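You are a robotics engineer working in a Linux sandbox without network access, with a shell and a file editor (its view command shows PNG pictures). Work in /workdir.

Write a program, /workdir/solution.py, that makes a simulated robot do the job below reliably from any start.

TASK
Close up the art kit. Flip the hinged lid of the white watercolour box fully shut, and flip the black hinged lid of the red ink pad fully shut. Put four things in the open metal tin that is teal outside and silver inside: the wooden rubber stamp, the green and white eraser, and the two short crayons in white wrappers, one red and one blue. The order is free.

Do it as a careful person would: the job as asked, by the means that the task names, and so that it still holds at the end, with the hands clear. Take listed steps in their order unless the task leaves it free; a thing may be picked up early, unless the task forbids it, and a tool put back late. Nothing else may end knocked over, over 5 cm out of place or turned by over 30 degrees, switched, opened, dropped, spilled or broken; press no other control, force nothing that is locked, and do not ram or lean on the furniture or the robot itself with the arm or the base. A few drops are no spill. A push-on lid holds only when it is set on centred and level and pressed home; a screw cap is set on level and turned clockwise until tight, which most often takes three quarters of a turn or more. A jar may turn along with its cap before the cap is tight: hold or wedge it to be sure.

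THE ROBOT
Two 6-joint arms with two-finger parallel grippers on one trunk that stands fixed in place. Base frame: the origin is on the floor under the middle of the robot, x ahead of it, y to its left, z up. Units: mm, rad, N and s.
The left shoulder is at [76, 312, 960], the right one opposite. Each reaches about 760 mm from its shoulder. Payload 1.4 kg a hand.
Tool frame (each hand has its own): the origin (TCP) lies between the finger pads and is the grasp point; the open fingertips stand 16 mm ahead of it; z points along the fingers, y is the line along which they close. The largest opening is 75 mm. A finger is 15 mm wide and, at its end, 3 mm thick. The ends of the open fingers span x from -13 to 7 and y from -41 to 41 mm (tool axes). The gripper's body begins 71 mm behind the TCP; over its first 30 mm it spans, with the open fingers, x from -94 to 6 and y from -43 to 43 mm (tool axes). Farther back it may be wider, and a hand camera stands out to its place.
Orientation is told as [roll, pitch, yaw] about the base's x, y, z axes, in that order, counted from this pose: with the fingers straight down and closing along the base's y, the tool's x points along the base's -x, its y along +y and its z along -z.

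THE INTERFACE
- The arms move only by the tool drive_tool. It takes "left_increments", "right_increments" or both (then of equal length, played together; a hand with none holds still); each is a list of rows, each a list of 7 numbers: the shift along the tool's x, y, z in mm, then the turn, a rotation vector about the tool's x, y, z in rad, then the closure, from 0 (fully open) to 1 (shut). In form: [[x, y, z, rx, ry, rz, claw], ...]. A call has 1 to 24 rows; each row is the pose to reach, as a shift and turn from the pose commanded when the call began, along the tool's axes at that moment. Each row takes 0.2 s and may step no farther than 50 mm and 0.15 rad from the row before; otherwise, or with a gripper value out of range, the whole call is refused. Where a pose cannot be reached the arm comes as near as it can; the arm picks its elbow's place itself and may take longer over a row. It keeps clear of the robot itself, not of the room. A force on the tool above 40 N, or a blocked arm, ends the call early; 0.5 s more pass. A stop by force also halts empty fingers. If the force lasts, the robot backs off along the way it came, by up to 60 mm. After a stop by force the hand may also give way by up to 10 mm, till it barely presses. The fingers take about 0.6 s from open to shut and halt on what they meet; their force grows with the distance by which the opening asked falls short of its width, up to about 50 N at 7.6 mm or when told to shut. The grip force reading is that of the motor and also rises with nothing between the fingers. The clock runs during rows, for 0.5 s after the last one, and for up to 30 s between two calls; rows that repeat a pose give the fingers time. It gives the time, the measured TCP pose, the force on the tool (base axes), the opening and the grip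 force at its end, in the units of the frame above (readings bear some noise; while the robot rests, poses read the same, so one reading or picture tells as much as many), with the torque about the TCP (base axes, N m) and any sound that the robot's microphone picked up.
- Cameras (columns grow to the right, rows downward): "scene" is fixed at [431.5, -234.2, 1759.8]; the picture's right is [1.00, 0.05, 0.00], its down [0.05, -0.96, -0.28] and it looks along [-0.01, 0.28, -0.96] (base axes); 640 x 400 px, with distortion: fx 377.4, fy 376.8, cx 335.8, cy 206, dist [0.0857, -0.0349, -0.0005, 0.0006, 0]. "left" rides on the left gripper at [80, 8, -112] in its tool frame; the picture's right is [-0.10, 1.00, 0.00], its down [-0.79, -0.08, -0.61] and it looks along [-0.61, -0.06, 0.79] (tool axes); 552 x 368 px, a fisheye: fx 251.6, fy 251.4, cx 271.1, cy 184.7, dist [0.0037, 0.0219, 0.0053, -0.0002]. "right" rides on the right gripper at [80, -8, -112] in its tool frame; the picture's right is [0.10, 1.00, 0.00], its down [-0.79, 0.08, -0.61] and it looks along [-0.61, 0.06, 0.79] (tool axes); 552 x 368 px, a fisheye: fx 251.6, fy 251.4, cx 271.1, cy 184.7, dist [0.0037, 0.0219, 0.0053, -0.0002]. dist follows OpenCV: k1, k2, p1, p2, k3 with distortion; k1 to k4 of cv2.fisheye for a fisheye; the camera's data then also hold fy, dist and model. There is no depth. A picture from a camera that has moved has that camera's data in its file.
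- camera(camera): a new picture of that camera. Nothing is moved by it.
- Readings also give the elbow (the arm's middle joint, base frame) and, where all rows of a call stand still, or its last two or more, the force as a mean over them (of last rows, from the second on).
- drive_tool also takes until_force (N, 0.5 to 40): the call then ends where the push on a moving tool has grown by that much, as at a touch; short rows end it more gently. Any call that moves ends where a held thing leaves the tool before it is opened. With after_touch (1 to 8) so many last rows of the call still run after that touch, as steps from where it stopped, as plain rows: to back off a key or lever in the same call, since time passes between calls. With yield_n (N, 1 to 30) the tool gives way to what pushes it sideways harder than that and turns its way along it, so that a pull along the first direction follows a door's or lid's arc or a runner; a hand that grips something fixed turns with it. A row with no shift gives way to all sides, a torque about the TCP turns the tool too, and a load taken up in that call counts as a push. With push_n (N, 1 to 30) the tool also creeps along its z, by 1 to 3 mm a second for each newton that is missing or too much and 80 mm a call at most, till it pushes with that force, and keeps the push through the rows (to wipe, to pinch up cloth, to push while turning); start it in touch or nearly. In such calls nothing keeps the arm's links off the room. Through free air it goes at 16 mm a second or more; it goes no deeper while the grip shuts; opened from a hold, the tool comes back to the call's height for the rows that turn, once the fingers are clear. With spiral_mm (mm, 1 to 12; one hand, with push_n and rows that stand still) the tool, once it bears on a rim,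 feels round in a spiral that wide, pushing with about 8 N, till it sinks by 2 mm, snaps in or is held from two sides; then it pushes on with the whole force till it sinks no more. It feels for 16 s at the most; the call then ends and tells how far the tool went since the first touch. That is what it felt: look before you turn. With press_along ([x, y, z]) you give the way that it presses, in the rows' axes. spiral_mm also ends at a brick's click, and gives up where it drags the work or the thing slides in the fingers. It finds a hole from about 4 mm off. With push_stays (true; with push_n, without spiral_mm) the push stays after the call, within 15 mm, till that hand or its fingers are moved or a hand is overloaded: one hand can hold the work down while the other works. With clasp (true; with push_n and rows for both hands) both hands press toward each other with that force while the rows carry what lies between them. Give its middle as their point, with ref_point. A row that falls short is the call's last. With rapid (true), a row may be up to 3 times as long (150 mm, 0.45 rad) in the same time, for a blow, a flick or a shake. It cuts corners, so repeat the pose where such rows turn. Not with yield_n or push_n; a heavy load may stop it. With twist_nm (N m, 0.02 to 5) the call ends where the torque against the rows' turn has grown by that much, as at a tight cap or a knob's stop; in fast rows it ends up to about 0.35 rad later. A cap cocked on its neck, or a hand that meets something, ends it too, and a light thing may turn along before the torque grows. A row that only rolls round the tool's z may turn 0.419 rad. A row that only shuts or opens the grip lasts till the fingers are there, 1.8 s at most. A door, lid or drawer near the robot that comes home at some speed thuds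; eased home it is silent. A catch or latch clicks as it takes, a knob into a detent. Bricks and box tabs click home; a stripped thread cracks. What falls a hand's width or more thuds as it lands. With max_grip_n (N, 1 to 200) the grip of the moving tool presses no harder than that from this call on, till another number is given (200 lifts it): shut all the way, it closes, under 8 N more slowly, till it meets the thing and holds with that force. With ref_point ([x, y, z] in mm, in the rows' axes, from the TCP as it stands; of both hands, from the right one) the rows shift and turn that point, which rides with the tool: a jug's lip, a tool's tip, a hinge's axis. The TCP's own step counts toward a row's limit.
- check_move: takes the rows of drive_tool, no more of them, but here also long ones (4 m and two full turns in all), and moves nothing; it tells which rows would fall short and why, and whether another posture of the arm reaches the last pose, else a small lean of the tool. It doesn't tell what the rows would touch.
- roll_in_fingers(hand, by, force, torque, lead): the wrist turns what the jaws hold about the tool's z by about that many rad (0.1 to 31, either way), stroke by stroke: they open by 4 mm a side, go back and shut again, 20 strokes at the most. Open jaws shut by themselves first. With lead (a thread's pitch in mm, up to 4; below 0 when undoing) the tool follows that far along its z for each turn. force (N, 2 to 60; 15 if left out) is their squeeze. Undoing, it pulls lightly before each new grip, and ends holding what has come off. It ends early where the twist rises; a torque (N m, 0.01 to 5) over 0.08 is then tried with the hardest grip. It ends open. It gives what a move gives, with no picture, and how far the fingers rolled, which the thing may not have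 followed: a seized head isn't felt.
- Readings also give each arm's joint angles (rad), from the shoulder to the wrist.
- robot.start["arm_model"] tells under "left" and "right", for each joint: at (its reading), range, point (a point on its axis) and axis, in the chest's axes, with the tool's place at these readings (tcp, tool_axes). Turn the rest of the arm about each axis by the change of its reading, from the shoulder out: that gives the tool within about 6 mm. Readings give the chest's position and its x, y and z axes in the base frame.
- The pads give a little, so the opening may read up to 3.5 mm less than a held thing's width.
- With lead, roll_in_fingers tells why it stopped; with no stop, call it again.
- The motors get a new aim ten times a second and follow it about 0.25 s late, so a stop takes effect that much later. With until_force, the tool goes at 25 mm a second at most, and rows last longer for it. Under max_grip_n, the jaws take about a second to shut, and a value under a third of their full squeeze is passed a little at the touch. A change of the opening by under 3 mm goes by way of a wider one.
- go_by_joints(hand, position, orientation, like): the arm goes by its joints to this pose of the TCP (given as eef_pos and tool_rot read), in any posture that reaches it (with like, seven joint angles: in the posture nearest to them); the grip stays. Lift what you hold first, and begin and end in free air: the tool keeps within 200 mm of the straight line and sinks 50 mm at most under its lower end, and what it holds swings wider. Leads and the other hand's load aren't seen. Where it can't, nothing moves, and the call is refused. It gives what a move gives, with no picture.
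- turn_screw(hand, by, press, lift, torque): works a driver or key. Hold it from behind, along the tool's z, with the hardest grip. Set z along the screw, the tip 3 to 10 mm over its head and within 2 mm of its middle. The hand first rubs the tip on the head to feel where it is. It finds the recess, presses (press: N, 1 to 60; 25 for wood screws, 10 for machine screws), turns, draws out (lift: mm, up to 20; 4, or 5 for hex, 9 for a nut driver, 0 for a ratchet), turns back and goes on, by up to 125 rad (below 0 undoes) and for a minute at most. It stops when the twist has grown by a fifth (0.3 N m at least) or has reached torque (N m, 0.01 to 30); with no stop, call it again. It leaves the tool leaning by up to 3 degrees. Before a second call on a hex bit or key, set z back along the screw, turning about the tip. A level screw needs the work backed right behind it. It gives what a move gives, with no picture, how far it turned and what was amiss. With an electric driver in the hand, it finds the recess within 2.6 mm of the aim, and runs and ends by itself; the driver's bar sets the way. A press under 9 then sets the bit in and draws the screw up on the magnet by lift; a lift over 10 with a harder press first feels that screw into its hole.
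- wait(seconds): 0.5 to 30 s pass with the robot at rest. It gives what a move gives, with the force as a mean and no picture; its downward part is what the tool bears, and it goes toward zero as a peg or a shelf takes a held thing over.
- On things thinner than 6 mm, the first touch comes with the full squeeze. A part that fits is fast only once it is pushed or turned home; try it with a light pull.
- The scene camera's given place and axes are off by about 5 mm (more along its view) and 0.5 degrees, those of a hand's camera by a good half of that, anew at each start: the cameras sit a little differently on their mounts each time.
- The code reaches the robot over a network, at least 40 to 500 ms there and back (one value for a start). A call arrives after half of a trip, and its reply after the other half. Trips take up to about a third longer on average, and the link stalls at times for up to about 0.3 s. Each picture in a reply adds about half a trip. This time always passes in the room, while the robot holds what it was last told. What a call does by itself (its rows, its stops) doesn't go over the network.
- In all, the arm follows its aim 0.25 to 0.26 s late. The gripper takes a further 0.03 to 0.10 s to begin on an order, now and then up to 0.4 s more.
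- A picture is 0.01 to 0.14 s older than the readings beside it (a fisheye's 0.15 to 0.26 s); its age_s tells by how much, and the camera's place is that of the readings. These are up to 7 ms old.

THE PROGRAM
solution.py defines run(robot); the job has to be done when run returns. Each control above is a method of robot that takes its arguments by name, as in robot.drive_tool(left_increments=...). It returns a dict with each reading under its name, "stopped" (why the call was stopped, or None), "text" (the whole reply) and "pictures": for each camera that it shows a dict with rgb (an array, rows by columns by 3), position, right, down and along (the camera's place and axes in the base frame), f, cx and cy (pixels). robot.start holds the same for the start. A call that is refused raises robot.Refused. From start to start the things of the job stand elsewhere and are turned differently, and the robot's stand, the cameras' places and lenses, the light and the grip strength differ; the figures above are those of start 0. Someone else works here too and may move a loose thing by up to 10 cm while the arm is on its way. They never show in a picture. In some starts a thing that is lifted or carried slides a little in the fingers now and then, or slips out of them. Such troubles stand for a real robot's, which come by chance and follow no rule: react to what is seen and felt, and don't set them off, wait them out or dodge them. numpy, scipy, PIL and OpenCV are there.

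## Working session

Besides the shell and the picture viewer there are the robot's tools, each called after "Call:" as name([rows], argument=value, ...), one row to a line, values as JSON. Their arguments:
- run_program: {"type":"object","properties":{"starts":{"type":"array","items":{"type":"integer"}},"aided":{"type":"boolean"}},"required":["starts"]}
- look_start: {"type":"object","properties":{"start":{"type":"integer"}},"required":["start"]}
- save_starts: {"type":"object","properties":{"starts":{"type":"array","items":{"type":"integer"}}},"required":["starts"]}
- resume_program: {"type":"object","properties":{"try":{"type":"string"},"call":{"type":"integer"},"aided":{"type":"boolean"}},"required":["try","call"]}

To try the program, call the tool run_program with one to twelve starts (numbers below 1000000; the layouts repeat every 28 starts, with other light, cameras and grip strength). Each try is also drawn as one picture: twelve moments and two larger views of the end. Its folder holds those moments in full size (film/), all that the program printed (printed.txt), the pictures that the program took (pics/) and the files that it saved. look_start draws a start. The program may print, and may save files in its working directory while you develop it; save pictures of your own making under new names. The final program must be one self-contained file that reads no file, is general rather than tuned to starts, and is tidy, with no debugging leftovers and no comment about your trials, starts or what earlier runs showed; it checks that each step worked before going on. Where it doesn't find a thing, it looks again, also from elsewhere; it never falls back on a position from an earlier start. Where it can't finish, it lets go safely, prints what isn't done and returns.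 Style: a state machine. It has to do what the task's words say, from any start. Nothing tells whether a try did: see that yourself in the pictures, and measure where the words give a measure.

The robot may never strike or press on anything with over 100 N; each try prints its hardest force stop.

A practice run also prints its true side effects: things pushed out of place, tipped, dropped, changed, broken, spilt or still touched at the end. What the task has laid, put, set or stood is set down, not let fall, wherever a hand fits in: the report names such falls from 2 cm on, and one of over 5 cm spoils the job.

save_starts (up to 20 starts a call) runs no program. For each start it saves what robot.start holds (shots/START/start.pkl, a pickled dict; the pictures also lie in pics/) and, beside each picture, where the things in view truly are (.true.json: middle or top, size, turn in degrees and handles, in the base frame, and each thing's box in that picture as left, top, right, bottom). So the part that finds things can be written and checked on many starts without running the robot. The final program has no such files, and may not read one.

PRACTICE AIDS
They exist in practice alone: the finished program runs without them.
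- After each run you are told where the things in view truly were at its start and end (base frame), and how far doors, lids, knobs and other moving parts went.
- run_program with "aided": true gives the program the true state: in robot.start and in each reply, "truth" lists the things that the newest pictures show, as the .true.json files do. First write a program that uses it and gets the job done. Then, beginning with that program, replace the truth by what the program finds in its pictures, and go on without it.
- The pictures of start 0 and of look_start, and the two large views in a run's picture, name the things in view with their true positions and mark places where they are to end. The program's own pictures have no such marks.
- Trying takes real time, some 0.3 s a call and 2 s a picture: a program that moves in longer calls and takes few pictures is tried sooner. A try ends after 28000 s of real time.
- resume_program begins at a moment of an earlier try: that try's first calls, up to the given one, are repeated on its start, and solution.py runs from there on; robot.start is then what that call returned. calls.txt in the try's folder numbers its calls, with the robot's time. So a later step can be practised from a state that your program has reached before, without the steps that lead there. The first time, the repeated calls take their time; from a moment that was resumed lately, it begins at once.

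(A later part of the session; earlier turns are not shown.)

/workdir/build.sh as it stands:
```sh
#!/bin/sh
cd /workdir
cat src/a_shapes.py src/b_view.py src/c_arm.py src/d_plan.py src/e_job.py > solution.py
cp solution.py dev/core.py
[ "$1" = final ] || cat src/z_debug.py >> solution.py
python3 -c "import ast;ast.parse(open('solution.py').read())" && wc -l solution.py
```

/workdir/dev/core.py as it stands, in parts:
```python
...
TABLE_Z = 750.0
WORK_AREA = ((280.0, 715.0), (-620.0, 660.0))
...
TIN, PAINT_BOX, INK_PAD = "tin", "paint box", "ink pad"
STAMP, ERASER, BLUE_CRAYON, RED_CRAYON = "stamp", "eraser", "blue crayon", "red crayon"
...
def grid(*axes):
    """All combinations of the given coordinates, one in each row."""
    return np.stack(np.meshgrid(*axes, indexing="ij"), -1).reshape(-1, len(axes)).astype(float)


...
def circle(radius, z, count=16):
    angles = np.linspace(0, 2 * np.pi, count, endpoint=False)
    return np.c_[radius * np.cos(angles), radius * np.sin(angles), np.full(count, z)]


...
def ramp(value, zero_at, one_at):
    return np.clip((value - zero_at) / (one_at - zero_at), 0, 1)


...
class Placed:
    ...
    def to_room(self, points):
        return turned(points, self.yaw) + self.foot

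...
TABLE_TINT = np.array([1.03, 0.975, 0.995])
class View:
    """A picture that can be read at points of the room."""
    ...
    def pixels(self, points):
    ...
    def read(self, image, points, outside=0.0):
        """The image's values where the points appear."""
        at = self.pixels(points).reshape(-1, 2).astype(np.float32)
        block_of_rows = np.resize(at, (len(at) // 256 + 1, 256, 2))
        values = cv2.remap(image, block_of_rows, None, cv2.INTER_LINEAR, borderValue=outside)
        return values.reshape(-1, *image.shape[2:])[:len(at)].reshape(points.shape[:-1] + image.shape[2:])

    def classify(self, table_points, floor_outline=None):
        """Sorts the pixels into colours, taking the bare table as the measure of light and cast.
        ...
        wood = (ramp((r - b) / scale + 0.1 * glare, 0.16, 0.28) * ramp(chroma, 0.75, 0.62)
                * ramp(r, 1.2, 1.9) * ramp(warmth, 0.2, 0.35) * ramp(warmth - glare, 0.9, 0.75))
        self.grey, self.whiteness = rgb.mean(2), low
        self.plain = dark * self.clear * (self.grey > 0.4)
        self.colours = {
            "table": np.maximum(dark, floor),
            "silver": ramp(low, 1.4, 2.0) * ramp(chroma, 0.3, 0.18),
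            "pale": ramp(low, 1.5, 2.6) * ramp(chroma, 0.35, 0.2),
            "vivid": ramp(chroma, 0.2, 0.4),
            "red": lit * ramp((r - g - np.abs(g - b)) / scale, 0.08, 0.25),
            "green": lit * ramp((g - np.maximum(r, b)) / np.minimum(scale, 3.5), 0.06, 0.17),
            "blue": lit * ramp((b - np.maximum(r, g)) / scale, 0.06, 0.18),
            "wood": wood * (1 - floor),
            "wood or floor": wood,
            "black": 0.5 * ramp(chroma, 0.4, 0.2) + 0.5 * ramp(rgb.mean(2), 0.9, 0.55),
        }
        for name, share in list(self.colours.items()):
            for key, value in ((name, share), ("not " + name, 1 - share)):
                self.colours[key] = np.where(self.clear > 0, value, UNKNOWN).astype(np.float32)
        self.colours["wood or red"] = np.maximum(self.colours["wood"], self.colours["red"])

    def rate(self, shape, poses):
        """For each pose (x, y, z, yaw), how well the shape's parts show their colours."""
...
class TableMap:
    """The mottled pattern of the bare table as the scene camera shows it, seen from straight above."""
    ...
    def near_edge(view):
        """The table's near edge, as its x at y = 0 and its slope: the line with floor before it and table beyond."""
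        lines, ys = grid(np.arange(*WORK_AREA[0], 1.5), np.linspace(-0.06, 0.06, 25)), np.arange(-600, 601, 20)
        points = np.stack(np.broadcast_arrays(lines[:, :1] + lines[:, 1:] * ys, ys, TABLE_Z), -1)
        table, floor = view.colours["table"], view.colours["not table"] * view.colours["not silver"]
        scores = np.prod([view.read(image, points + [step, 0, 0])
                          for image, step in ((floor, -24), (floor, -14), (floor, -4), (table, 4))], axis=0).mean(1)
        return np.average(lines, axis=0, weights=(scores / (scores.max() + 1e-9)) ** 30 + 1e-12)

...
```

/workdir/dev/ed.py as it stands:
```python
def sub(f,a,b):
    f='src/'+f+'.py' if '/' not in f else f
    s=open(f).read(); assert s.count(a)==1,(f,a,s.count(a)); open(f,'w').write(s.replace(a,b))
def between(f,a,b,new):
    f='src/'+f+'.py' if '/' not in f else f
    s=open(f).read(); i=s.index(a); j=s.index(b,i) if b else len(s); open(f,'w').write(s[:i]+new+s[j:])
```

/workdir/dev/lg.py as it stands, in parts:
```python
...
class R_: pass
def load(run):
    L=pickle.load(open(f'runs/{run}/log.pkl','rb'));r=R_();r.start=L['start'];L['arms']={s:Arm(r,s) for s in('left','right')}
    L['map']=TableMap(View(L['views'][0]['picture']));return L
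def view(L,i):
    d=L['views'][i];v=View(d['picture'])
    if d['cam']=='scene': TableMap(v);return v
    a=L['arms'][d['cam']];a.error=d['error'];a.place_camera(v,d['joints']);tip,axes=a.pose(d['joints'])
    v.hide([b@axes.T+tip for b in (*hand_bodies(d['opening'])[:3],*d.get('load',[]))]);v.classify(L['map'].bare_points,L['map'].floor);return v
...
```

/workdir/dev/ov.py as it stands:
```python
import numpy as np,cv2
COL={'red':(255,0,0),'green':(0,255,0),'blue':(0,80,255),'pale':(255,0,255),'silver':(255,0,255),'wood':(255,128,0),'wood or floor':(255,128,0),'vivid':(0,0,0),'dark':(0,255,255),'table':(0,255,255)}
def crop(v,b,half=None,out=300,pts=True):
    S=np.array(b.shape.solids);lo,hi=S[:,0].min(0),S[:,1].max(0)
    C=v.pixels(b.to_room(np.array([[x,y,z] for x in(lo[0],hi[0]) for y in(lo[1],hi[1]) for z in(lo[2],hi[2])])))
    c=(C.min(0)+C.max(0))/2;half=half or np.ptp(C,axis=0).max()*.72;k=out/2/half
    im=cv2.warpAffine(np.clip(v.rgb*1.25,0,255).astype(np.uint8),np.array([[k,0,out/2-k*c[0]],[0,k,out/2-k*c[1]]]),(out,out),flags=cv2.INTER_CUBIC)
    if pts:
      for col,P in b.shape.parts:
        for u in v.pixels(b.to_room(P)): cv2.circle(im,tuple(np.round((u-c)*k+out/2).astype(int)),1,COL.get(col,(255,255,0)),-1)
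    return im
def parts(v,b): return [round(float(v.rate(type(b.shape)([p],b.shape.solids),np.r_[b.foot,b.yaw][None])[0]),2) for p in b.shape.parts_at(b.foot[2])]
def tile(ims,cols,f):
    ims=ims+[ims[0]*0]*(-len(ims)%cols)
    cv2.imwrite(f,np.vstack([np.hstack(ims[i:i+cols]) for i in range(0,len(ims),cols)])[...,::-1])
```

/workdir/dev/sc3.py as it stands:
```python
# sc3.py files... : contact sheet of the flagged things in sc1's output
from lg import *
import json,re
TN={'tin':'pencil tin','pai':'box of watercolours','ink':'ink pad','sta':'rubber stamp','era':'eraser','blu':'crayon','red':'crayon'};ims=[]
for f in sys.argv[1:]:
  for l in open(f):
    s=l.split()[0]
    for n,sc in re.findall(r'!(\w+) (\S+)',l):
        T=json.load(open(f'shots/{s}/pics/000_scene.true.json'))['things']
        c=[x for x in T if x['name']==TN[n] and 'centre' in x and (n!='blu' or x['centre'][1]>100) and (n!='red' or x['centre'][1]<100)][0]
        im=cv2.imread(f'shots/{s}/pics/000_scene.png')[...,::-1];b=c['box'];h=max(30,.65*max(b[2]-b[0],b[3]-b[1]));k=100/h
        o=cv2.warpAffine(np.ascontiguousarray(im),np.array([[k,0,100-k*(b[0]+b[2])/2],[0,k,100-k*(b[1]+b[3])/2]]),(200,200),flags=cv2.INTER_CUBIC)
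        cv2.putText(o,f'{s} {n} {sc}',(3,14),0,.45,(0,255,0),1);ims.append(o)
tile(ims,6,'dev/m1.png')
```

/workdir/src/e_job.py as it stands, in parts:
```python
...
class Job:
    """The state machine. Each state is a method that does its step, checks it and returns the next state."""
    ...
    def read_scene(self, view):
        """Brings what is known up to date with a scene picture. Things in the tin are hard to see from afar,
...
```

View /workdir/dev/m2.png

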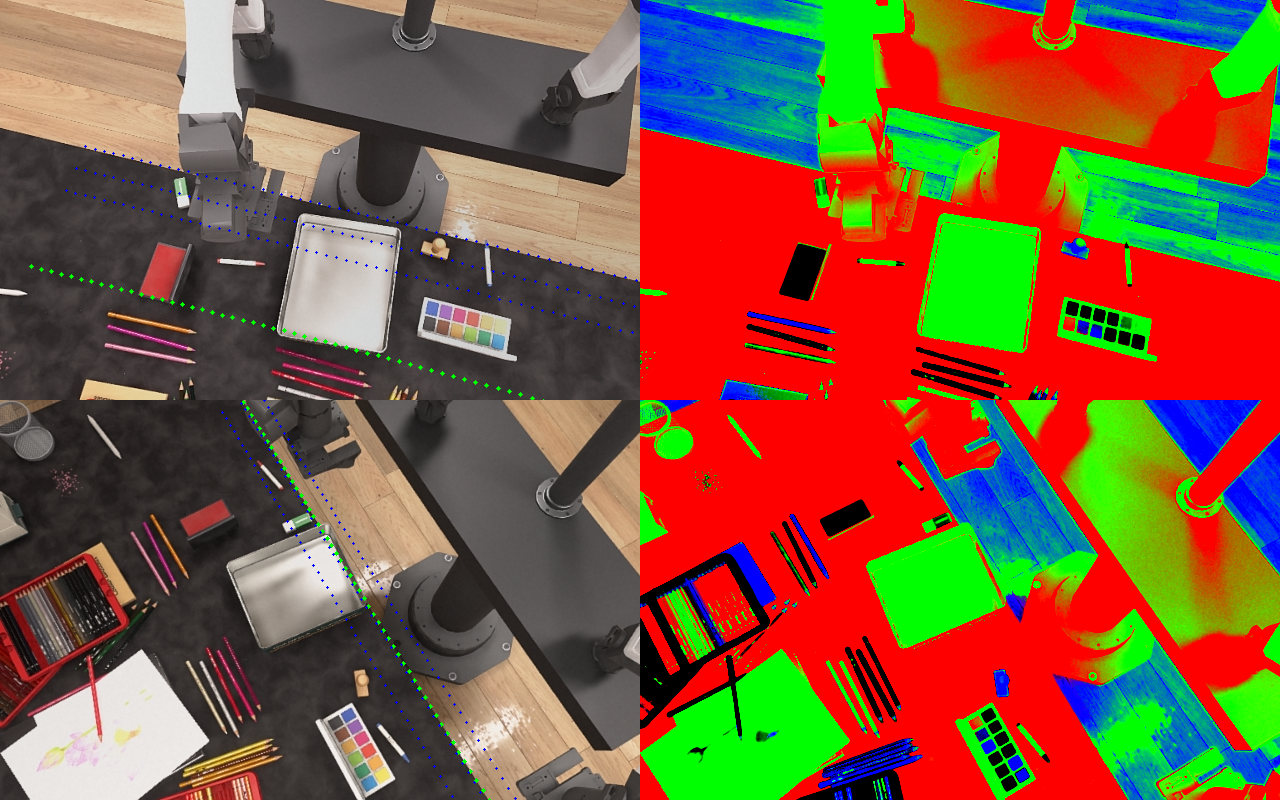

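```bash
cd /workdir && cat dev/lg.py | head -40; ls runs | tail -5; ls runs/$(ls runs | tail -1) | head; ls runs/$(ls runs | tail -1)/* | head -20
```

```text
import sys,pickle,time,os; sys.path.insert(0,'dev')
exec(open('dev/core.py').read())
from ov import *
np.set_printoptions(precision=1,suppress=True,linewidth=220)
class R_: pass
def load(run):
    L=pickle.load(open(f'runs/{run}/log.pkl','rb'));r=R_();r.start=L['start'];L['arms']={s:Arm(r,s) for s in('left','right')}
    L['map']=TableMap(View(L['views'][0]['picture']));return L
def view(L,i):
    d=L['views'][i];v=View(d['picture'])
    if d['cam']=='scene': TableMap(v);return v
    a=L['arms'][d['cam']];a.error=d['error'];a.place_camera(v,d['joints']);tip,axes=a.pose(d['joints'])
    v.hide([b@axes.T+tip for b in (*hand_bodies(d['opening'])[:3],*d.get('load',[]))]);v.classify(L['map'].bare_points,L['map'].floor);return v
def full(v,things=()):
    im=np.clip(v.rgb*1.2,0,255).astype(np.uint8)
    cs,_=cv2.findContours(v.clear.astype(np.uint8),cv2.RETR_LIST,cv2.CHAIN_APPROX_NONE);cv2.drawContours(im,cs,-1,(0,160,0),1)
    for b in things:
      for col,P in b.shape.parts:
        for u in v.pixels(b.to_room(P)): cv2.circle(im,tuple(np.round(u).astype(int)),2,COL.get(col,(255,255,0)),-1)
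    return im
022_start229
022_start230
022_start236
022_start62
022_start74
calls.txt
film
film.png
log.pkl
pics
printed.txt
solution.py
runs/022_start74/calls.txt
runs/022_start74/film.png
runs/022_start74/log.pkl
runs/022_start74/printed.txt
runs/022_start74/solution.py

runs/022_start74/film:
00_0s.png
01_18s.png
02_41s.png
03_58s.png
04_80s.png
05_101s.png
06_127s.png
07_151s.png
08_183s.png
09_216s.png
10_256s.png
11_277s.png
```

```bash
cd /workdir && cat > dev/ed2.py <<'E'
from lg import *
import json,glob
np.set_printoptions(precision=2)
pics=[]
for d in sorted(glob.glob('shots/*'),key=lambda d:int(d.split('/')[1])):
    pics.append((d,pickle.load(open(d+'/start.pkl','rb'))['pictures']['scene']))
for d in sorted(glob.glob('runs/01[789]*')+glob.glob('runs/022*')):
    try: L=pickle.load(open(d+'/log.pkl','rb'))
    except Exception as e: continue
    sc=[v['picture'] for v in L['views'] if v['cam']=='scene']
    pics+= [(d+':0',sc[0]),(d+':L',sc[-1])]
pickle.dump(pics,open('dev/scenes.pkl','wb'))
print(len(pics))
E
python3 dev/ed2.py
cat > dev/ed3.py <<'E'
from lg import *
np.set_printoptions(precision=2)
pics=pickle.load(open('dev/scenes.pkl','rb'))
middle = grid(np.arange(420, 700, 6), np.arange(-500, 500, 6), TABLE_Z)
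lines, ys = grid(np.arange(*WORK_AREA[0], 1.5), np.linspace(-0.06, 0.06, 25)), np.arange(-600, 601, 20)
points = np.stack(np.broadcast_arrays(lines[:, :1] + lines[:, 1:] * ys, ys, TABLE_Z), -1)
def sc(v,table,floor,fs=(-24,-14,-4),ts=(4,)):
    return np.prod([v.read(floor,points+[s,0,0]) for s in fs]+[v.read(table,points+[s,0,0]) for s in ts],axis=0).mean(1)
res={}
for n,p in pics:
    v=View(p);v.classify(middle);c=v.colours
    t=c['table']
    rgb=v.rgb; sm=v.read(rgb,middle); g=sm.mean(1); lv=np.percentile(g,35); tb=sm[np.abs(g-lv)<=.35*lv].mean(0); q=rgb*TABLE_TINT/tb
    warm=(ramp((q[...,0]-q[...,2])/(q.max(2)+.5),0.06,0.16)).astype(np.float32)
    V={'cur':sc(v,t,c['not table']*c['not silver']),'nt':sc(v,t,c['not table']),'warm':sc(v,t,c['not table']*warm),
       'warm2':sc(v,t,warm,ts=(4,14)),'half':sc(v,t,c['not table']*(1-.3*c['silver']))}
    ref=np.median([lines[s.argmax(),0] for s in V.values()])
    for k,s in V.items():
        near=np.abs(lines[:,0]-ref)<30
        e=np.average(lines, axis=0, weights=(s / (s.max() + 1e-9)) ** 30 + 1e-12)
        res.setdefault(k,[]).append((s[near].max()/s[~near].max(),s[near].max(),e[0],e[1],ref))
for k,r in res.items():
    r=np.array(r);o=np.argsort(r[:,0])[:5]
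    print(k,[(pics[i][0],*np.round(r[i,[0,1,2]],2).tolist()) for i in o])
    d=r[:,2]-r[:,4];print('   dev',np.percentile(d,[0,1,50,99,100]),'slope',np.abs(r[:,3]).max(),'min score',r[:,1].min())
E
OMP_NUM_THREADS=1 python3 dev/ed3.py
```

```text
240
cur [('shots/256', 0.63, 0.03, 579.75), ('shots/6', 0.66, 0.09, 662.49), ('runs/018_start57:0', 1.21, 0.13, 351.87), ('shots/310', 1.27, 0.09, 364.35), ('shots/202', 1.28, 0.13, 321.86)]
   dev [ -2.95  -2.8   -1.22   0.4  349.49] slope 0.015283365394779277 min score 0.030742408707737923
nt [('shots/250', 1.3, 0.4, 378.24), ('shots/224', 1.31, 0.35, 367.32), ('shots/222', 1.45, 0.39, 372.55), ('shots/246', 1.47, 0.46, 372.63), ('shots/203', 1.47, 0.33, 376.18)]
   dev [-0.94 -0.66  0.3   1.37  1.42] slope 0.012164419334907028 min score 0.24358683824539185
warm [('shots/226', 1.78, 0.24, 374.0), ('shots/241', 2.19, 0.42, 372.4), ('shots/282', 2.64, 0.32, 378.37), ('shots/283', 2.9, 0.4, 362.17), ('shots/224', 2.93, 0.33, 367.26)]
   dev [-0.95 -0.68  0.27  1.33  1.44] slope 0.012212780812885776 min score 0.24048858880996704
warm2 [('shots/226', 1.85, 0.3, 376.06), ('shots/224', 2.58, 0.34, 367.9), ('shots/241', 2.87, 0.48, 373.41), ('shots/300', 2.89, 0.57, 423.28), ('shots/227', 2.92, 0.46, 376.4)]
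   dev [-0.32 -0.04  1.82  3.58  4.09] slope 0.012702261417671471 min score 0.2773537337779999
half [('shots/241', 1.84, 0.35, 372.17), ('shots/226', 1.94, 0.21, 373.5), ('shots/6', 2.17, 0.3, 313.32), ('shots/282', 2.33, 0.24, 377.8), ('shots/202', 2.48, 0.26, 322.46)]
   dev [-1.91 -1.29 -0.15  0.75  0.82] slope 0.012481057299559293 min score 0.2114141285419464
```

```bash
cd /workdir && python3 - <<'E'
import sys; sys.path.insert(0,'dev')
from ed import *
sub('b_view','''            "vivid": ramp(chroma, 0.2, 0.4),
''','''            "vivid": ramp(chroma, 0.2, 0.4),
            "warm": ramp((r - b) / scale, 0.06, 0.16),
''')
sub('b_view','''view.colours["not table"] * view.colours["not silver"]''','''view.colours["not table"] * view.colours["warm"]''')
sub('b_view','''        lines, ys = grid(np.arange(*WORK_AREA[0], 1.5), np.linspace(-0.06, 0.06, 25)), np.arange(-600, 601, 20)
''','''        lines = grid(np.arange(WORK_AREA[0][0], np.mean(WORK_AREA[0]), 1.5), np.linspace(-0.06, 0.06, 25))
        ys = np.arange(-600, 601, 20)
''')
E
./build.sh; cat > dev/ed4.py <<'E'
from lg import *
np.set_printoptions(precision=2)
pics=pickle.load(open('dev/scenes.pkl','rb'))
middle = grid(np.arange(420, 700, 6), np.arange(-500, 500, 6), TABLE_Z)
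r=[]
for n,p in pics:
    v=View(p);v.classify(middle);e=TableMap.near_edge(v);r.append((e[0]-320-50*round((e[0]-320)/50),e[1],e[0]))
r=np.array(r);print(np.percentile(r,[0,1,50,99,100],axis=0))
E
OMP_NUM_THREADS=1 python3 dev/ed4.py; OMP_NUM_THREADS=1 python3 dev/sc1.py 6 256 259 310 313 202
```

```text
1459 solution.py
[[-18.04  -0.01 306.31]
 [-15.47  -0.01 307.88]
 [  1.03  -0.   371.34]
 [ 17.73   0.01 429.35]
 [ 19.51   0.01 432.02]]
6 edge 316 -0.002 tin 100/0/0 pai 97/0/0 ink 96/0/0 sta 95/82/61 era 96/87/0 blu 99/0/0 !red 0/0/62
256 edge 321 -0.002 tin 100/0/0 pai 92/0/0 ink 91/0/0 sta 86/77/66 era 98/88/0 blu 100/0/0 red 99/0/0
259 edge 359 0.001 tin 90/0/0 pai 98/0/0 ink 96/0/0 sta 98/85/61 era 100/97/0 blu 100/0/0 red 99/0/0
310 edge 370 0.005 tin 96/0/0 pai 95/0/0 ink 95/0/0 sta 98/82/70 era 99/92/0 blu 100/0/0 red 97/0/0
313 edge 420 -0.005 tin 100/0/0 ?pai 0/0/94 ?ink 0/0/96 sta 98/84/0 era 91/79/0 blu 96/0/0 !red 84/0/0
202 edge 319 -0.006 tin 100/0/0 pai 97/0/0 ink 96/0/0 sta 96/84/78 era 95/87/0 blu 95/0/0 !red 73/0/64
```

Call:
save_starts(starts=[320,321,322,323,324,325,326,327,328,329,330,331,332,333,334,335,336,337,338,339])

```text
shots/320: start.pkl, pics/000_scene.true.json, pics/000_right.true.json, pics/000_left.true.json
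shots/321: start.pkl, pics/000_scene.true.json, pics/000_right.true.json, pics/000_left.true.json
shots/322: start.pkl, pics/000_scene.true.json, pics/000_right.true.json, pics/000_left.true.json
shots/323: start.pkl, pics/000_scene.true.json, pics/000_right.true.json, pics/000_left.true.json
shots/324: start.pkl, pics/000_scene.true.json, pics/000_right.true.json, pics/000_left.true.json
shots/325: start.pkl, pics/000_scene.true.json, pics/000_right.true.json, pics/000_left.true.json
shots/326: start.pkl, pics/000_scene.true.json, pics/000_right.true.json, pics/000_left.true.json
shots/327: start.pkl, pics/000_scene.true.json, pics/000_right.true.json, pics/000_left.true.json
shots/328: start.pkl, pics/000_scene.true.json, pics/000_right.true.json, pics/000_left.true.json
shots/329: start.pkl, pics/000_scene.true.json, pics/000_right.true.json, pics/000_left.true.json
shots/330: start.pkl, pics/000_scene.true.json, pics/000_right.true.json, pics/000_left.true.json
shots/331: start.pkl, pics/000_scene.true.json, pics/000_right.true.json, pics/000_left.true.json
shots/332: start.pkl, pics/000_scene.true.json, pics/000_right.true.json, pics/000_left.true.json
shots/333: start.pkl, pics/000_scene.true.json, pics/000_right.true.json, pics/000_left.true.json
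shots/334: start.pkl, pics/000_scene.true.json, pics/000_right.true.json, pics/000_left.true.json
shots/335: start.pkl, pics/000_scene.true.json, pics/000_right.true.json, pics/000_left.true.json
shots/336: start.pkl, pics/000_scene.true.json, pics/000_right.true.json, pics/000_left.true.json
shots/337: start.pkl, pics/000_scene.true.json, pics/000_right.true.json, pics/000_left.true.json
shots/338: start.pkl, pics/000_scene.true.json, pics/000_right.true.json, pics/000_left.true.json
shots/339: start.pkl, pics/000_scene.true.json, pics/000_right.true.json, pics/000_left.true.json
```

Call:
save_starts(starts=[340,341,342,343,344,345,346,347,348,349,350,351,352,353,354,355,356,357,358,359])

```text
shots/340: start.pkl, pics/000_scene.true.json, pics/000_right.true.json, pics/000_left.true.json
shots/341: start.pkl, pics/000_scene.true.json, pics/000_right.true.json, pics/000_left.true.json
shots/342: start.pkl, pics/000_scene.true.json, pics/000_right.true.json, pics/000_left.true.json
shots/343: start.pkl, pics/000_scene.true.json, pics/000_right.true.json, pics/000_left.true.json
shots/344: start.pkl, pics/000_scene.true.json, pics/000_right.true.json, pics/000_left.true.json
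shots/345: start.pkl, pics/000_scene.true.json, pics/000_right.true.json, pics/000_left.true.json
shots/346: start.pkl, pics/000_scene.true.json, pics/000_right.true.json, pics/000_left.true.json
shots/347: start.pkl, pics/000_scene.true.json, pics/000_right.true.json, pics/000_left.true.json
shots/348: start.pkl, pics/000_scene.true.json, pics/000_right.true.json, pics/000_left.true.json
shots/349: start.pkl, pics/000_scene.true.json, pics/000_right.true.json, pics/000_left.true.json
shots/350: start.pkl, pics/000_scene.true.json, pics/000_right.true.json, pics/000_left.true.json
shots/351: start.pkl, pics/000_scene.true.json, pics/000_right.true.json, pics/000_left.true.json
shots/352: start.pkl, pics/000_scene.true.json, pics/000_right.true.json, pics/000_left.true.json
shots/353: start.pkl, pics/000_scene.true.json, pics/000_right.true.json, pics/000_left.true.json
shots/354: start.pkl, pics/000_scene.true.json, pics/000_right.true.json, pics/000_left.true.json
shots/355: start.pkl, pics/000_scene.true.json, pics/000_right.true.json, pics/000_left.true.json
shots/356: start.pkl, pics/000_scene.true.json, pics/000_right.true.json, pics/000_left.true.json
shots/357: start.pkl, pics/000_scene.true.json, pics/000_right.true.json, pics/000_left.true.json
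shots/358: start.pkl, pics/000_scene.true.json, pics/000_right.true.json, pics/000_left.true.json
shots/359: start.pkl, pics/000_scene.true.json, pics/000_right.true.json, pics/000_left.true.json
```

Call:
save_starts(starts=[360,361,362,363,364,365,366,367,368,369,370,371,372,373,374,375,376,377,378,379])

```text
shots/360: start.pkl, pics/000_scene.true.json, pics/000_right.true.json, pics/000_left.true.json
shots/361: start.pkl, pics/000_scene.true.json, pics/000_right.true.json, pics/000_left.true.json
shots/362: start.pkl, pics/000_scene.true.json, pics/000_right.true.json, pics/000_left.true.json
shots/363: start.pkl, pics/000_scene.true.json, pics/000_right.true.json, pics/000_left.true.json
shots/364: start.pkl, pics/000_scene.true.json, pics/000_right.true.json, pics/000_left.true.json
shots/365: start.pkl, pics/000_scene.true.json, pics/000_right.true.json, pics/000_left.true.json
shots/366: start.pkl, pics/000_scene.true.json, pics/000_right.true.json, pics/000_left.true.json
shots/367: start.pkl, pics/000_scene.true.json, pics/000_right.true.json, pics/000_left.true.json
shots/368: start.pkl, pics/000_scene.true.json, pics/000_right.true.json, pics/000_left.true.json
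shots/369: start.pkl, pics/000_scene.true.json, pics/000_right.true.json, pics/000_left.true.json
shots/370: start.pkl, pics/000_scene.true.json, pics/000_right.true.json, pics/000_left.true.json
shots/371: start.pkl, pics/000_scene.true.json, pics/000_right.true.json, pics/000_left.true.json
shots/372: start.pkl, pics/000_scene.true.json, pics/000_right.true.json, pics/000_left.true.json
shots/373: start.pkl, pics/000_scene.true.json, pics/000_right.true.json, pics/000_left.true.json
shots/374: start.pkl, pics/000_scene.true.json, pics/000_right.true.json, pics/000_left.true.json
shots/375: start.pkl, pics/000_scene.true.json, pics/000_right.true.json, pics/000_left.true.json
shots/376: start.pkl, pics/000_scene.true.json, pics/000_right.true.json, pics/000_left.true.json
shots/377: start.pkl, pics/000_scene.true.json, pics/000_right.true.json, pics/000_left.true.json
shots/378: start.pkl, pics/000_scene.true.json, pics/000_right.true.json, pics/000_left.true.json
shots/379: start.pkl, pics/000_scene.true.json, pics/000_right.true.json, pics/000_left.true.json
```

Call:
save_starts(starts=[380,381,382,383,384,385,386,387,388,389,390,391,392,393,394,395,396,397,398,399])

```text
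shots/380: start.pkl, pics/000_scene.true.json, pics/000_right.true.json, pics/000_left.true.json
shots/381: start.pkl, pics/000_scene.true.json, pics/000_right.true.json, pics/000_left.true.json
shots/382: start.pkl, pics/000_scene.true.json, pics/000_right.true.json, pics/000_left.true.json
shots/383: start.pkl, pics/000_scene.true.json, pics/000_right.true.json, pics/000_left.true.json
shots/384: start.pkl, pics/000_scene.true.json, pics/000_right.true.json, pics/000_left.true.json
shots/385: start.pkl, pics/000_scene.true.json, pics/000_right.true.json, pics/000_left.true.json
shots/386: start.pkl, pics/000_scene.true.json, pics/000_right.true.json, pics/000_left.true.json
shots/387: start.pkl, pics/000_scene.true.json, pics/000_right.true.json, pics/000_left.true.json
shots/388: start.pkl, pics/000_scene.true.json, pics/000_right.true.json, pics/000_left.true.json
shots/389: start.pkl, pics/000_scene.true.json, pics/000_right.true.json, pics/000_left.true.json
shots/390: start.pkl, pics/000_scene.true.json, pics/000_right.true.json, pics/000_left.true.json
shots/391: start.pkl, pics/000_scene.true.json, pics/000_right.true.json, pics/000_left.true.json
shots/392: start.pkl, pics/000_scene.true.json, pics/000_right.true.json, pics/000_left.true.json
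shots/393: start.pkl, pics/000_scene.true.json, pics/000_right.true.json, pics/000_left.true.json
shots/394: start.pkl, pics/000_scene.true.json, pics/000_right.true.json, pics/000_left.true.json
shots/395: start.pkl, pics/000_scene.true.json, pics/000_right.true.json, pics/000_left.true.json
shots/396: start.pkl, pics/000_scene.true.json, pics/000_right.true.json, pics/000_left.true.json
shots/397: start.pkl, pics/000_scene.true.json, pics/000_right.true.json, pics/000_left.true.json
shots/398: start.pkl, pics/000_scene.true.json, pics/000_right.true.json, pics/000_left.true.json
shots/399: start.pkl, pics/000_scene.true.json, pics/000_right.true.json, pics/000_left.true.json
```

Call:
save_starts(starts=[400,401,402,403,404,405,406,407,408,409,410,411,412,413,414,415,416,417,418,419])

```text
shots/400: start.pkl, pics/000_scene.true.json, pics/000_right.true.json, pics/000_left.true.json
shots/401: start.pkl, pics/000_scene.true.json, pics/000_right.true.json, pics/000_left.true.json
shots/402: start.pkl, pics/000_scene.true.json, pics/000_right.true.json, pics/000_left.true.json
shots/403: start.pkl, pics/000_scene.true.json, pics/000_right.true.json, pics/000_left.true.json
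shots/404: start.pkl, pics/000_scene.true.json, pics/000_right.true.json, pics/000_left.true.json
shots/405: start.pkl, pics/000_scene.true.json, pics/000_right.true.json, pics/000_left.true.json
shots/406: start.pkl, pics/000_scene.true.json, pics/000_right.true.json, pics/000_left.true.json
shots/407: start.pkl, pics/000_scene.true.json, pics/000_right.true.json, pics/000_left.true.json
shots/408: start.pkl, pics/000_scene.true.json, pics/000_right.true.json, pics/000_left.true.json
shots/409: start.pkl, pics/000_scene.true.json, pics/000_right.true.json, pics/000_left.true.json
shots/410: start.pkl, pics/000_scene.true.json, pics/000_right.true.json, pics/000_left.true.json
shots/411: start.pkl, pics/000_scene.true.json, pics/000_right.true.json, pics/000_left.true.json
shots/412: start.pkl, pics/000_scene.true.json, pics/000_right.true.json, pics/000_left.true.json
shots/413: start.pkl, pics/000_scene.true.json, pics/000_right.true.json, pics/000_left.true.json
shots/414: start.pkl, pics/000_scene.true.json, pics/000_right.true.json, pics/000_left.true.json
shots/415: start.pkl, pics/000_scene.true.json, pics/000_right.true.json, pics/000_left.true.json
shots/416: start.pkl, pics/000_scene.true.json, pics/000_right.true.json, pics/000_left.true.json
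shots/417: start.pkl, pics/000_scene.true.json, pics/000_right.true.json, pics/000_left.true.json
shots/418: start.pkl, pics/000_scene.true.json, pics/000_right.true.json, pics/000_left.true.json
shots/419: start.pkl, pics/000_scene.true.json, pics/000_right.true.json, pics/000_left.true.json
```

Call:
save_starts(starts=[420,421,422,423,424,425,426,427,428,429,430,431,432,433,434,435,436,437,438,439])

```text
shots/420: start.pkl, pics/000_scene.true.json, pics/000_right.true.json, pics/000_left.true.json
shots/421: start.pkl, pics/000_scene.true.json, pics/000_right.true.json, pics/000_left.true.json
shots/422: start.pkl, pics/000_scene.true.json, pics/000_right.true.json, pics/000_left.true.json
shots/423: start.pkl, pics/000_scene.true.json, pics/000_right.true.json, pics/000_left.true.json
shots/424: start.pkl, pics/000_scene.true.json, pics/000_right.true.json, pics/000_left.true.json
shots/425: start.pkl, pics/000_scene.true.json, pics/000_right.true.json, pics/000_left.true.json
shots/426: start.pkl, pics/000_scene.true.json, pics/000_right.true.json, pics/000_left.true.json
shots/427: start.pkl, pics/000_scene.true.json, pics/000_right.true.json, pics/000_left.true.json
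shots/428: start.pkl, pics/000_scene.true.json, pics/000_right.true.json, pics/000_left.true.json
shots/429: start.pkl, pics/000_scene.true.json, pics/000_right.true.json, pics/000_left.true.json
shots/430: start.pkl, pics/000_scene.true.json, pics/000_right.true.json, pics/000_left.true.json
shots/431: start.pkl, pics/000_scene.true.json, pics/000_right.true.json, pics/000_left.true.json
shots/432: start.pkl, pics/000_scene.true.json, pics/000_right.true.json, pics/000_left.true.json
shots/433: start.pkl, pics/000_scene.true.json, pics/000_right.true.json, pics/000_left.true.json
shots/434: start.pkl, pics/000_scene.true.json, pics/000_right.true.json, pics/000_left.true.json
shots/435: start.pkl, pics/000_scene.true.json, pics/000_right.true.json, pics/000_left.true.json
shots/436: start.pkl, pics/000_scene.true.json, pics/000_right.true.json, pics/000_left.true.json
shots/437: start.pkl, pics/000_scene.true.json, pics/000_right.true.json, pics/000_left.true.json
shots/438: start.pkl, pics/000_scene.true.json, pics/000_right.true.json, pics/000_left.true.json
shots/439: start.pkl, pics/000_scene.true.json, pics/000_right.true.json, pics/000_left.true.json
```

```bash
cd /workdir && ls shots | wc -l && export OMP_NUM_THREADS=1 OPENBLAS_NUM_THREADS=1; (timeout 570 python3 dev/sc1.py $(seq 320 379) > dev/c1.txt & timeout 570 python3 dev/sc1.py $(seq 380 439) > dev/c2.txt; wait); wc -l dev/c1.txt dev/c2.txt; grep -h '!' dev/c1.txt dev/c2.txt | awk '{o=$1; for(i=5;i<=NF;i++) if(substr($i,1,1)=="!") o=o" "$i" "$(i+1); printf "%s; ", o}'; echo; awk '{print $3}' dev/c1.txt dev/c2.txt | sort -n | uniq -c | awk '{printf "%s:%s ",$2,$1}'; python3 dev/sc3.py dev/c1.txt dev/c2.txt
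```

```text
268
   60 dev/c1.txt
   60 dev/c2.txt
  120 total
320 !red 0/0/62; 321 !pai 84/0/0; 324 !blu 0/0/0; 325 !era 0/76/0; 336 !red 0/0/64; 338 !tin 74/0/0 !ink 0/0/79 !red 0/0/61; 341 !red 0/0/0; 345 !red 80/0/0; 348 !red 0/0/63; 351 !era 54/71/0; 352 !ink 84/81/77; 353 !blu 83/0/0; 354 !red 0/0/55; 360 !red 71/0/0; 361 !red 0/0/61; 362 !red 0/0/46; 363 !red 0/0/48; 364 !red 0/0/64; 365 !red 0/0/0; 366 !red 0/0/49; 373 !tin 85/89/0 !ink 0/97/0 !sta 0/98/0 !era 0/99/0 !blu 0/95/0 !red 86/100/0; 377 !era 67/70/0; 378 !red 80/0/0; 386 !red 68/0/0; 394 !red 0/0/49; 397 !red 81/0/0; 403 !red 0/0/61; 406 !red 0/0/49; 416 !red 0/0/55; 418 !red 0/0/57; 420 !red 0/0/0; 438 !red 0/0/61; 
319:2 320:3 321:2 322:4 323:1 324:1 356:1 357:1 358:1 363:1 364:1 366:1 367:5 368:11 369:14 370:13 371:21 372:10 373:5 376:1 399:1 419:1 420:8 421:7 422:2 423:1 424:1 
```

View /workdir/dev/m1.png

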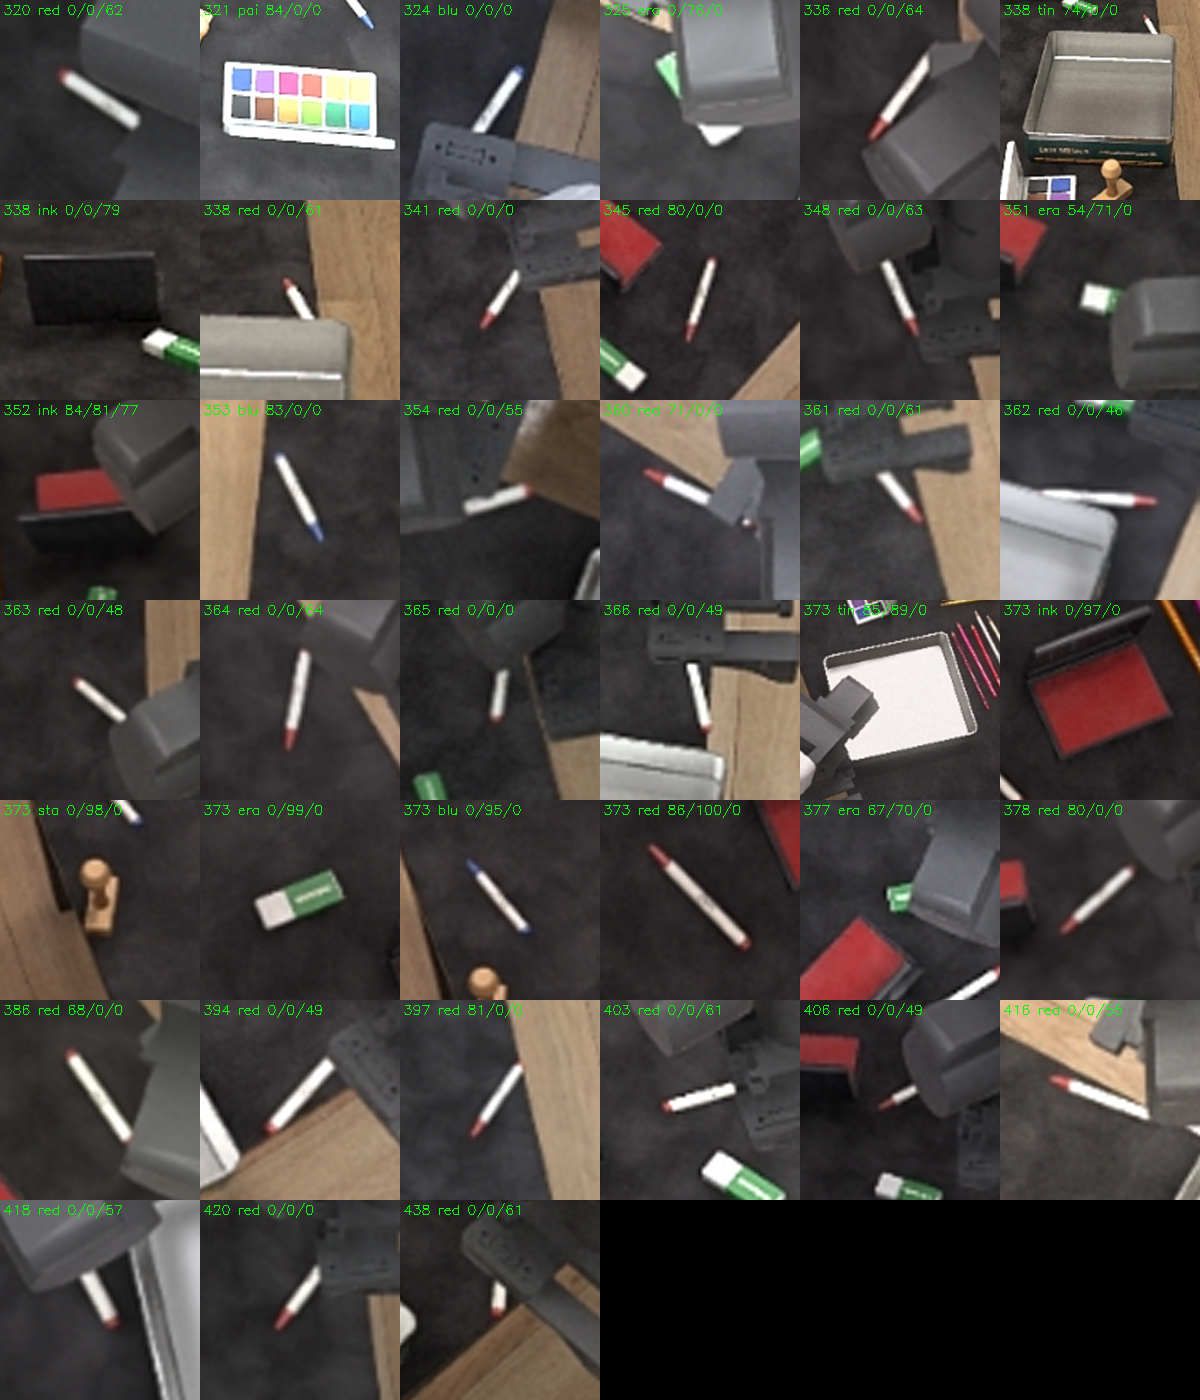

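```bash
cd /workdir && awk '($3>=350 && $3<=364) || $3==399 || $3==376 || $1==338 || $1==352 || $1==373' dev/c1.txt dev/c2.txt
```

```text
338 edge 363 0.005 !tin 74/0/0 pai 97/0/0 !ink 0/0/79 sta 97/90/80 era 97/96/0 blu 99/0/0 !red 0/0/61
343 edge 357 -0.001 tin 90/0/0 pai 96/0/0 ink 96/0/0 sta 99/82/67 era 100/96/0 blu 99/0/0 red 98/0/0
352 edge 319 -0.005 tin 100/0/0 pai 97/0/0 !ink 84/81/77 sta 98/84/71 era 97/87/0 blu 96/0/0 red 87/0/0
373 edge 399 -0.003 !tin 85/89/0 ?pai 0/0/94 !ink 0/97/0 !sta 0/98/0 !era 0/99/0 !blu 0/95/0 !red 86/100/0
375 edge 376 0.001 tin 99/0/0 pai 98/0/0 ink 99/0/0 sta 99/79/60 era 100/97/0 blu 100/0/0 red 99/0/0
399 edge 358 -0.001 tin 90/0/0 pai 98/0/0 ink 91/0/0 sta 99/81/73 era 99/95/0 blu 99/0/0 red 99/0/0
427 edge 356 0.005 tin 90/0/0 pai 97/0/0 ink 89/77/0 sta 99/80/60 era 97/90/0 blu 96/0/0 red 97/87/0
438 edge 364 0.005 tin 100/0/0 pai 98/0/0 ink 95/0/0 sta 98/85/59 era 96/89/0 blu 100/0/0 !red 0/0/61
```

```bash
cd /workdir && cat > dev/tn1.py <<'E'
from lg import *
import json
ims=[]
for s in sys.argv[1:]:
    r=R_();r.start=pickle.load(open(f'shots/{s}/start.pkl','rb'));job=Job(r)
    T=json.load(open(f'shots/{s}/pics/000_scene.true.json'));T=T if isinstance(T,list) else T['things']
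    v=View(r.start['pictures']['scene']);job.map=TableMap(v);job.read_scene(v)
    t=[x for x in T if x['name']=='pencil tin'][0];k=job.known.get(TIN)
    print(s,'cam',v.position,'true',t['centre'],t['yaw'],'fit',k and (k.foot,np.degrees(k.yaw).round(),round(k.score,2)))
    for n,nm in((PAINT_BOX,'box of watercolours'),(STAMP,'rubber stamp'),(ERASER,'eraser')):
        c=[x for x in T if x['name']==nm and 'centre' in x]
        if c and n in job.known: print('   ',n,job.known[n].foot[:2]-c[0]['centre'][:2])
    im=np.clip(v.rgb*1.1,0,255).astype(np.uint8)
    for b in job.known.values():
      for col,P in b.shape.parts:
        for u in v.pixels(b.to_room(P)): cv2.circle(im,tuple(np.round(u).astype(int)),1,COL.get(col,(255,255,0)),-1)
    ims.append(im)
cv2.imwrite('dev/m2.png',np.vstack([np.hstack(ims[i:i+2]) for i in range(0,len(ims),2)])[...,::-1])
E
OMP_NUM_THREADS=1 python3 dev/tn1.py 338 343 399 427
```

```text
338 cam [ 445.4  823.4 1438.8] true [462.0, 50.0, 778.0] -96.0 fit (array([460.9,  34. , 750. ]), np.float64(77.0), np.float64(0.74))
    paint box [-5.  -5.5]
    stamp [-6.6 -6.7]
    eraser [ -7.9 -21.5]
343 cam [ 620.   156.9 1796.9] true [485.0, -120.0, 778.0] -6.0 fit (array([ 508.6, -125.7,  750. ]), np.float64(174.0), np.float64(0.9))
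    paint box [11.4 -1.4]
    stamp [10.8 -2.4]
    eraser [10.  -6.3]
399 cam [ 580.9   99.3 1815.1] true [485.0, -120.0, 778.0] -6.0 fit (array([ 493.4, -117.3,  750. ]), np.float64(354.0), np.float64(0.9))
    paint box [-4.2  1.9]
    stamp [-4.1  1.9]
    eraser [-4.8  3.2]
427 cam [ 752.5  159.4 2129.1] true [485.0, -120.0, 778.0] -6.0 fit (array([ 495.5, -133.5,  750. ]), np.float64(354.0), np.float64(0.9))
    paint box [ -1.  -10.5]
    stamp [ -2.7 -10.7]
    eraser [ -5.5 -13.8]
```

View /workdir/dev/m2.png

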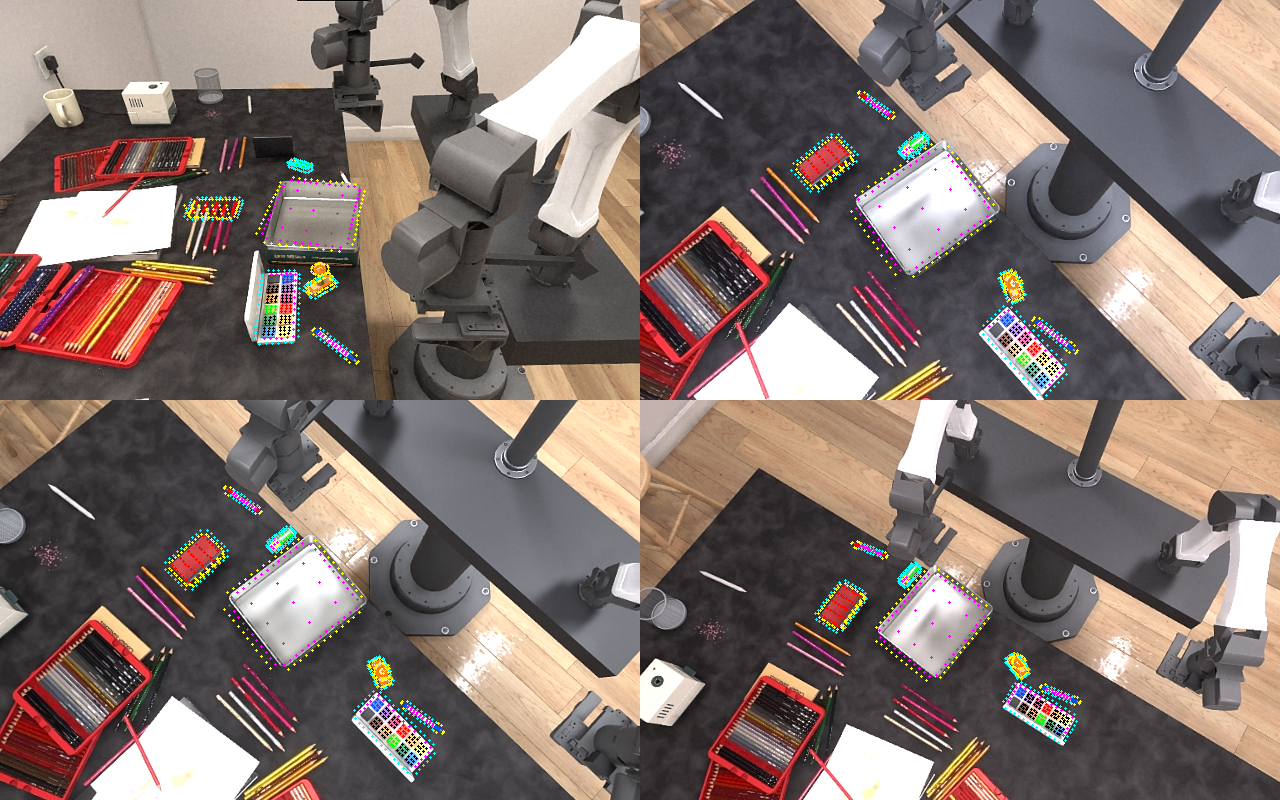

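```bash
cd /workdir && python3 - <<'E'
import sys; sys.path.insert(0,'dev')
from ed import *
sub('b_view','''        self.colours["wood or red"] = np.maximum(self.colours["wood"], self.colours["red"])
''','''        self.colours["wood or red"] = np.maximum(self.colours["wood"], self.colours["red"])
        self.colours["not silver"] = np.maximum(self.colours["not silver"], floor * self.clear)
''')
E
./build.sh; OMP_NUM_THREADS=1 python3 dev/tn1.py 338 343 399 427 | grep -v '^    [se]'
cat > dev/tn2.py <<'E'
from lg import *
s=sys.argv[1]
r=R_();r.start=pickle.load(open(f'shots/{s}/start.pkl','rb'));job=Job(r)
v=View(r.start['pictures']['scene']);job.map=TableMap(v);job.read_scene(v)
c=(np.dstack([v.colours['table'],v.colours['silver'],v.colours['wood']])*255).astype(np.uint8)
u=v.pixels(job.known[TIN].foot).astype(int);sl=np.s_[u[1]-90:u[1]+60,u[0]-90:u[0]+90]
im=np.hstack([v.rgb.astype(np.uint8)[sl],c[sl]])
cv2.imwrite('dev/m1.png',cv2.resize(im,None,fx=3,fy=3,interpolation=cv2.INTER_NEAREST)[...,::-1])
print(v.whiteness[u[1]-50:u[1]+30:8,u[0]-40:u[0]+41:10])
E
python3 dev/tn2.py 338
```

```text
1460 solution.py
338 cam [ 445.4  823.4 1438.8] true [462.0, 50.0, 778.0] -96.0 fit (array([ 307.7, -390.8,  750. ]), np.float64(344.0), np.float64(0.83))
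    paint box [-5.  -5.5]
343 cam [ 620.   156.9 1796.9] true [485.0, -120.0, 778.0] -6.0 fit (array([ 501.5, -125.1,  750. ]), np.float64(174.0), np.float64(0.98))
    paint box [11.4 -1.4]
399 cam [ 580.9   99.3 1815.1] true [485.0, -120.0, 778.0] -6.0 fit (array([ 478.3, -116.5,  750. ]), np.float64(354.0), np.float64(0.99))
    paint box [-4.2  1.9]
427 cam [ 752.5  159.4 2129.1] true [485.0, -120.0, 778.0] -6.0 fit (array([ 488.8, -133. ,  750. ]), np.float64(174.0), np.float64(0.97))
    paint box [ -1.  -10.5]
[[1.3 0.6 0.9 1.1 1.3 1.4 3.3 3.2 3.2]
 [0.8 0.9 1.  1.  0.5 0.7 3.2 3.2 3.2]
 [0.9 0.9 1.4 1.4 1.5 2.  1.6 3.2 3.3]
 [0.8 0.8 0.9 0.9 0.5 0.9 0.7 3.2 3.2]
 [1.  1.  0.7 3.2 2.8 1.  3.  3.1 3.1]
 [0.8 0.9 0.8 3.6 3.6 1.7 3.9 3.6 3.3]
 [1.  0.9 1.  3.  2.9 2.9 3.  3.1 3. ]
 [1.1 1.  1.1 1.9 1.7 1.9 1.9 2.2 1.9]
 [1.  1.  1.1 2.  1.9 2.  2.  2.4 2.2]
 [0.8 0.9 1.1 1.8 2.  2.  2.3 2.1 2.2]]
```

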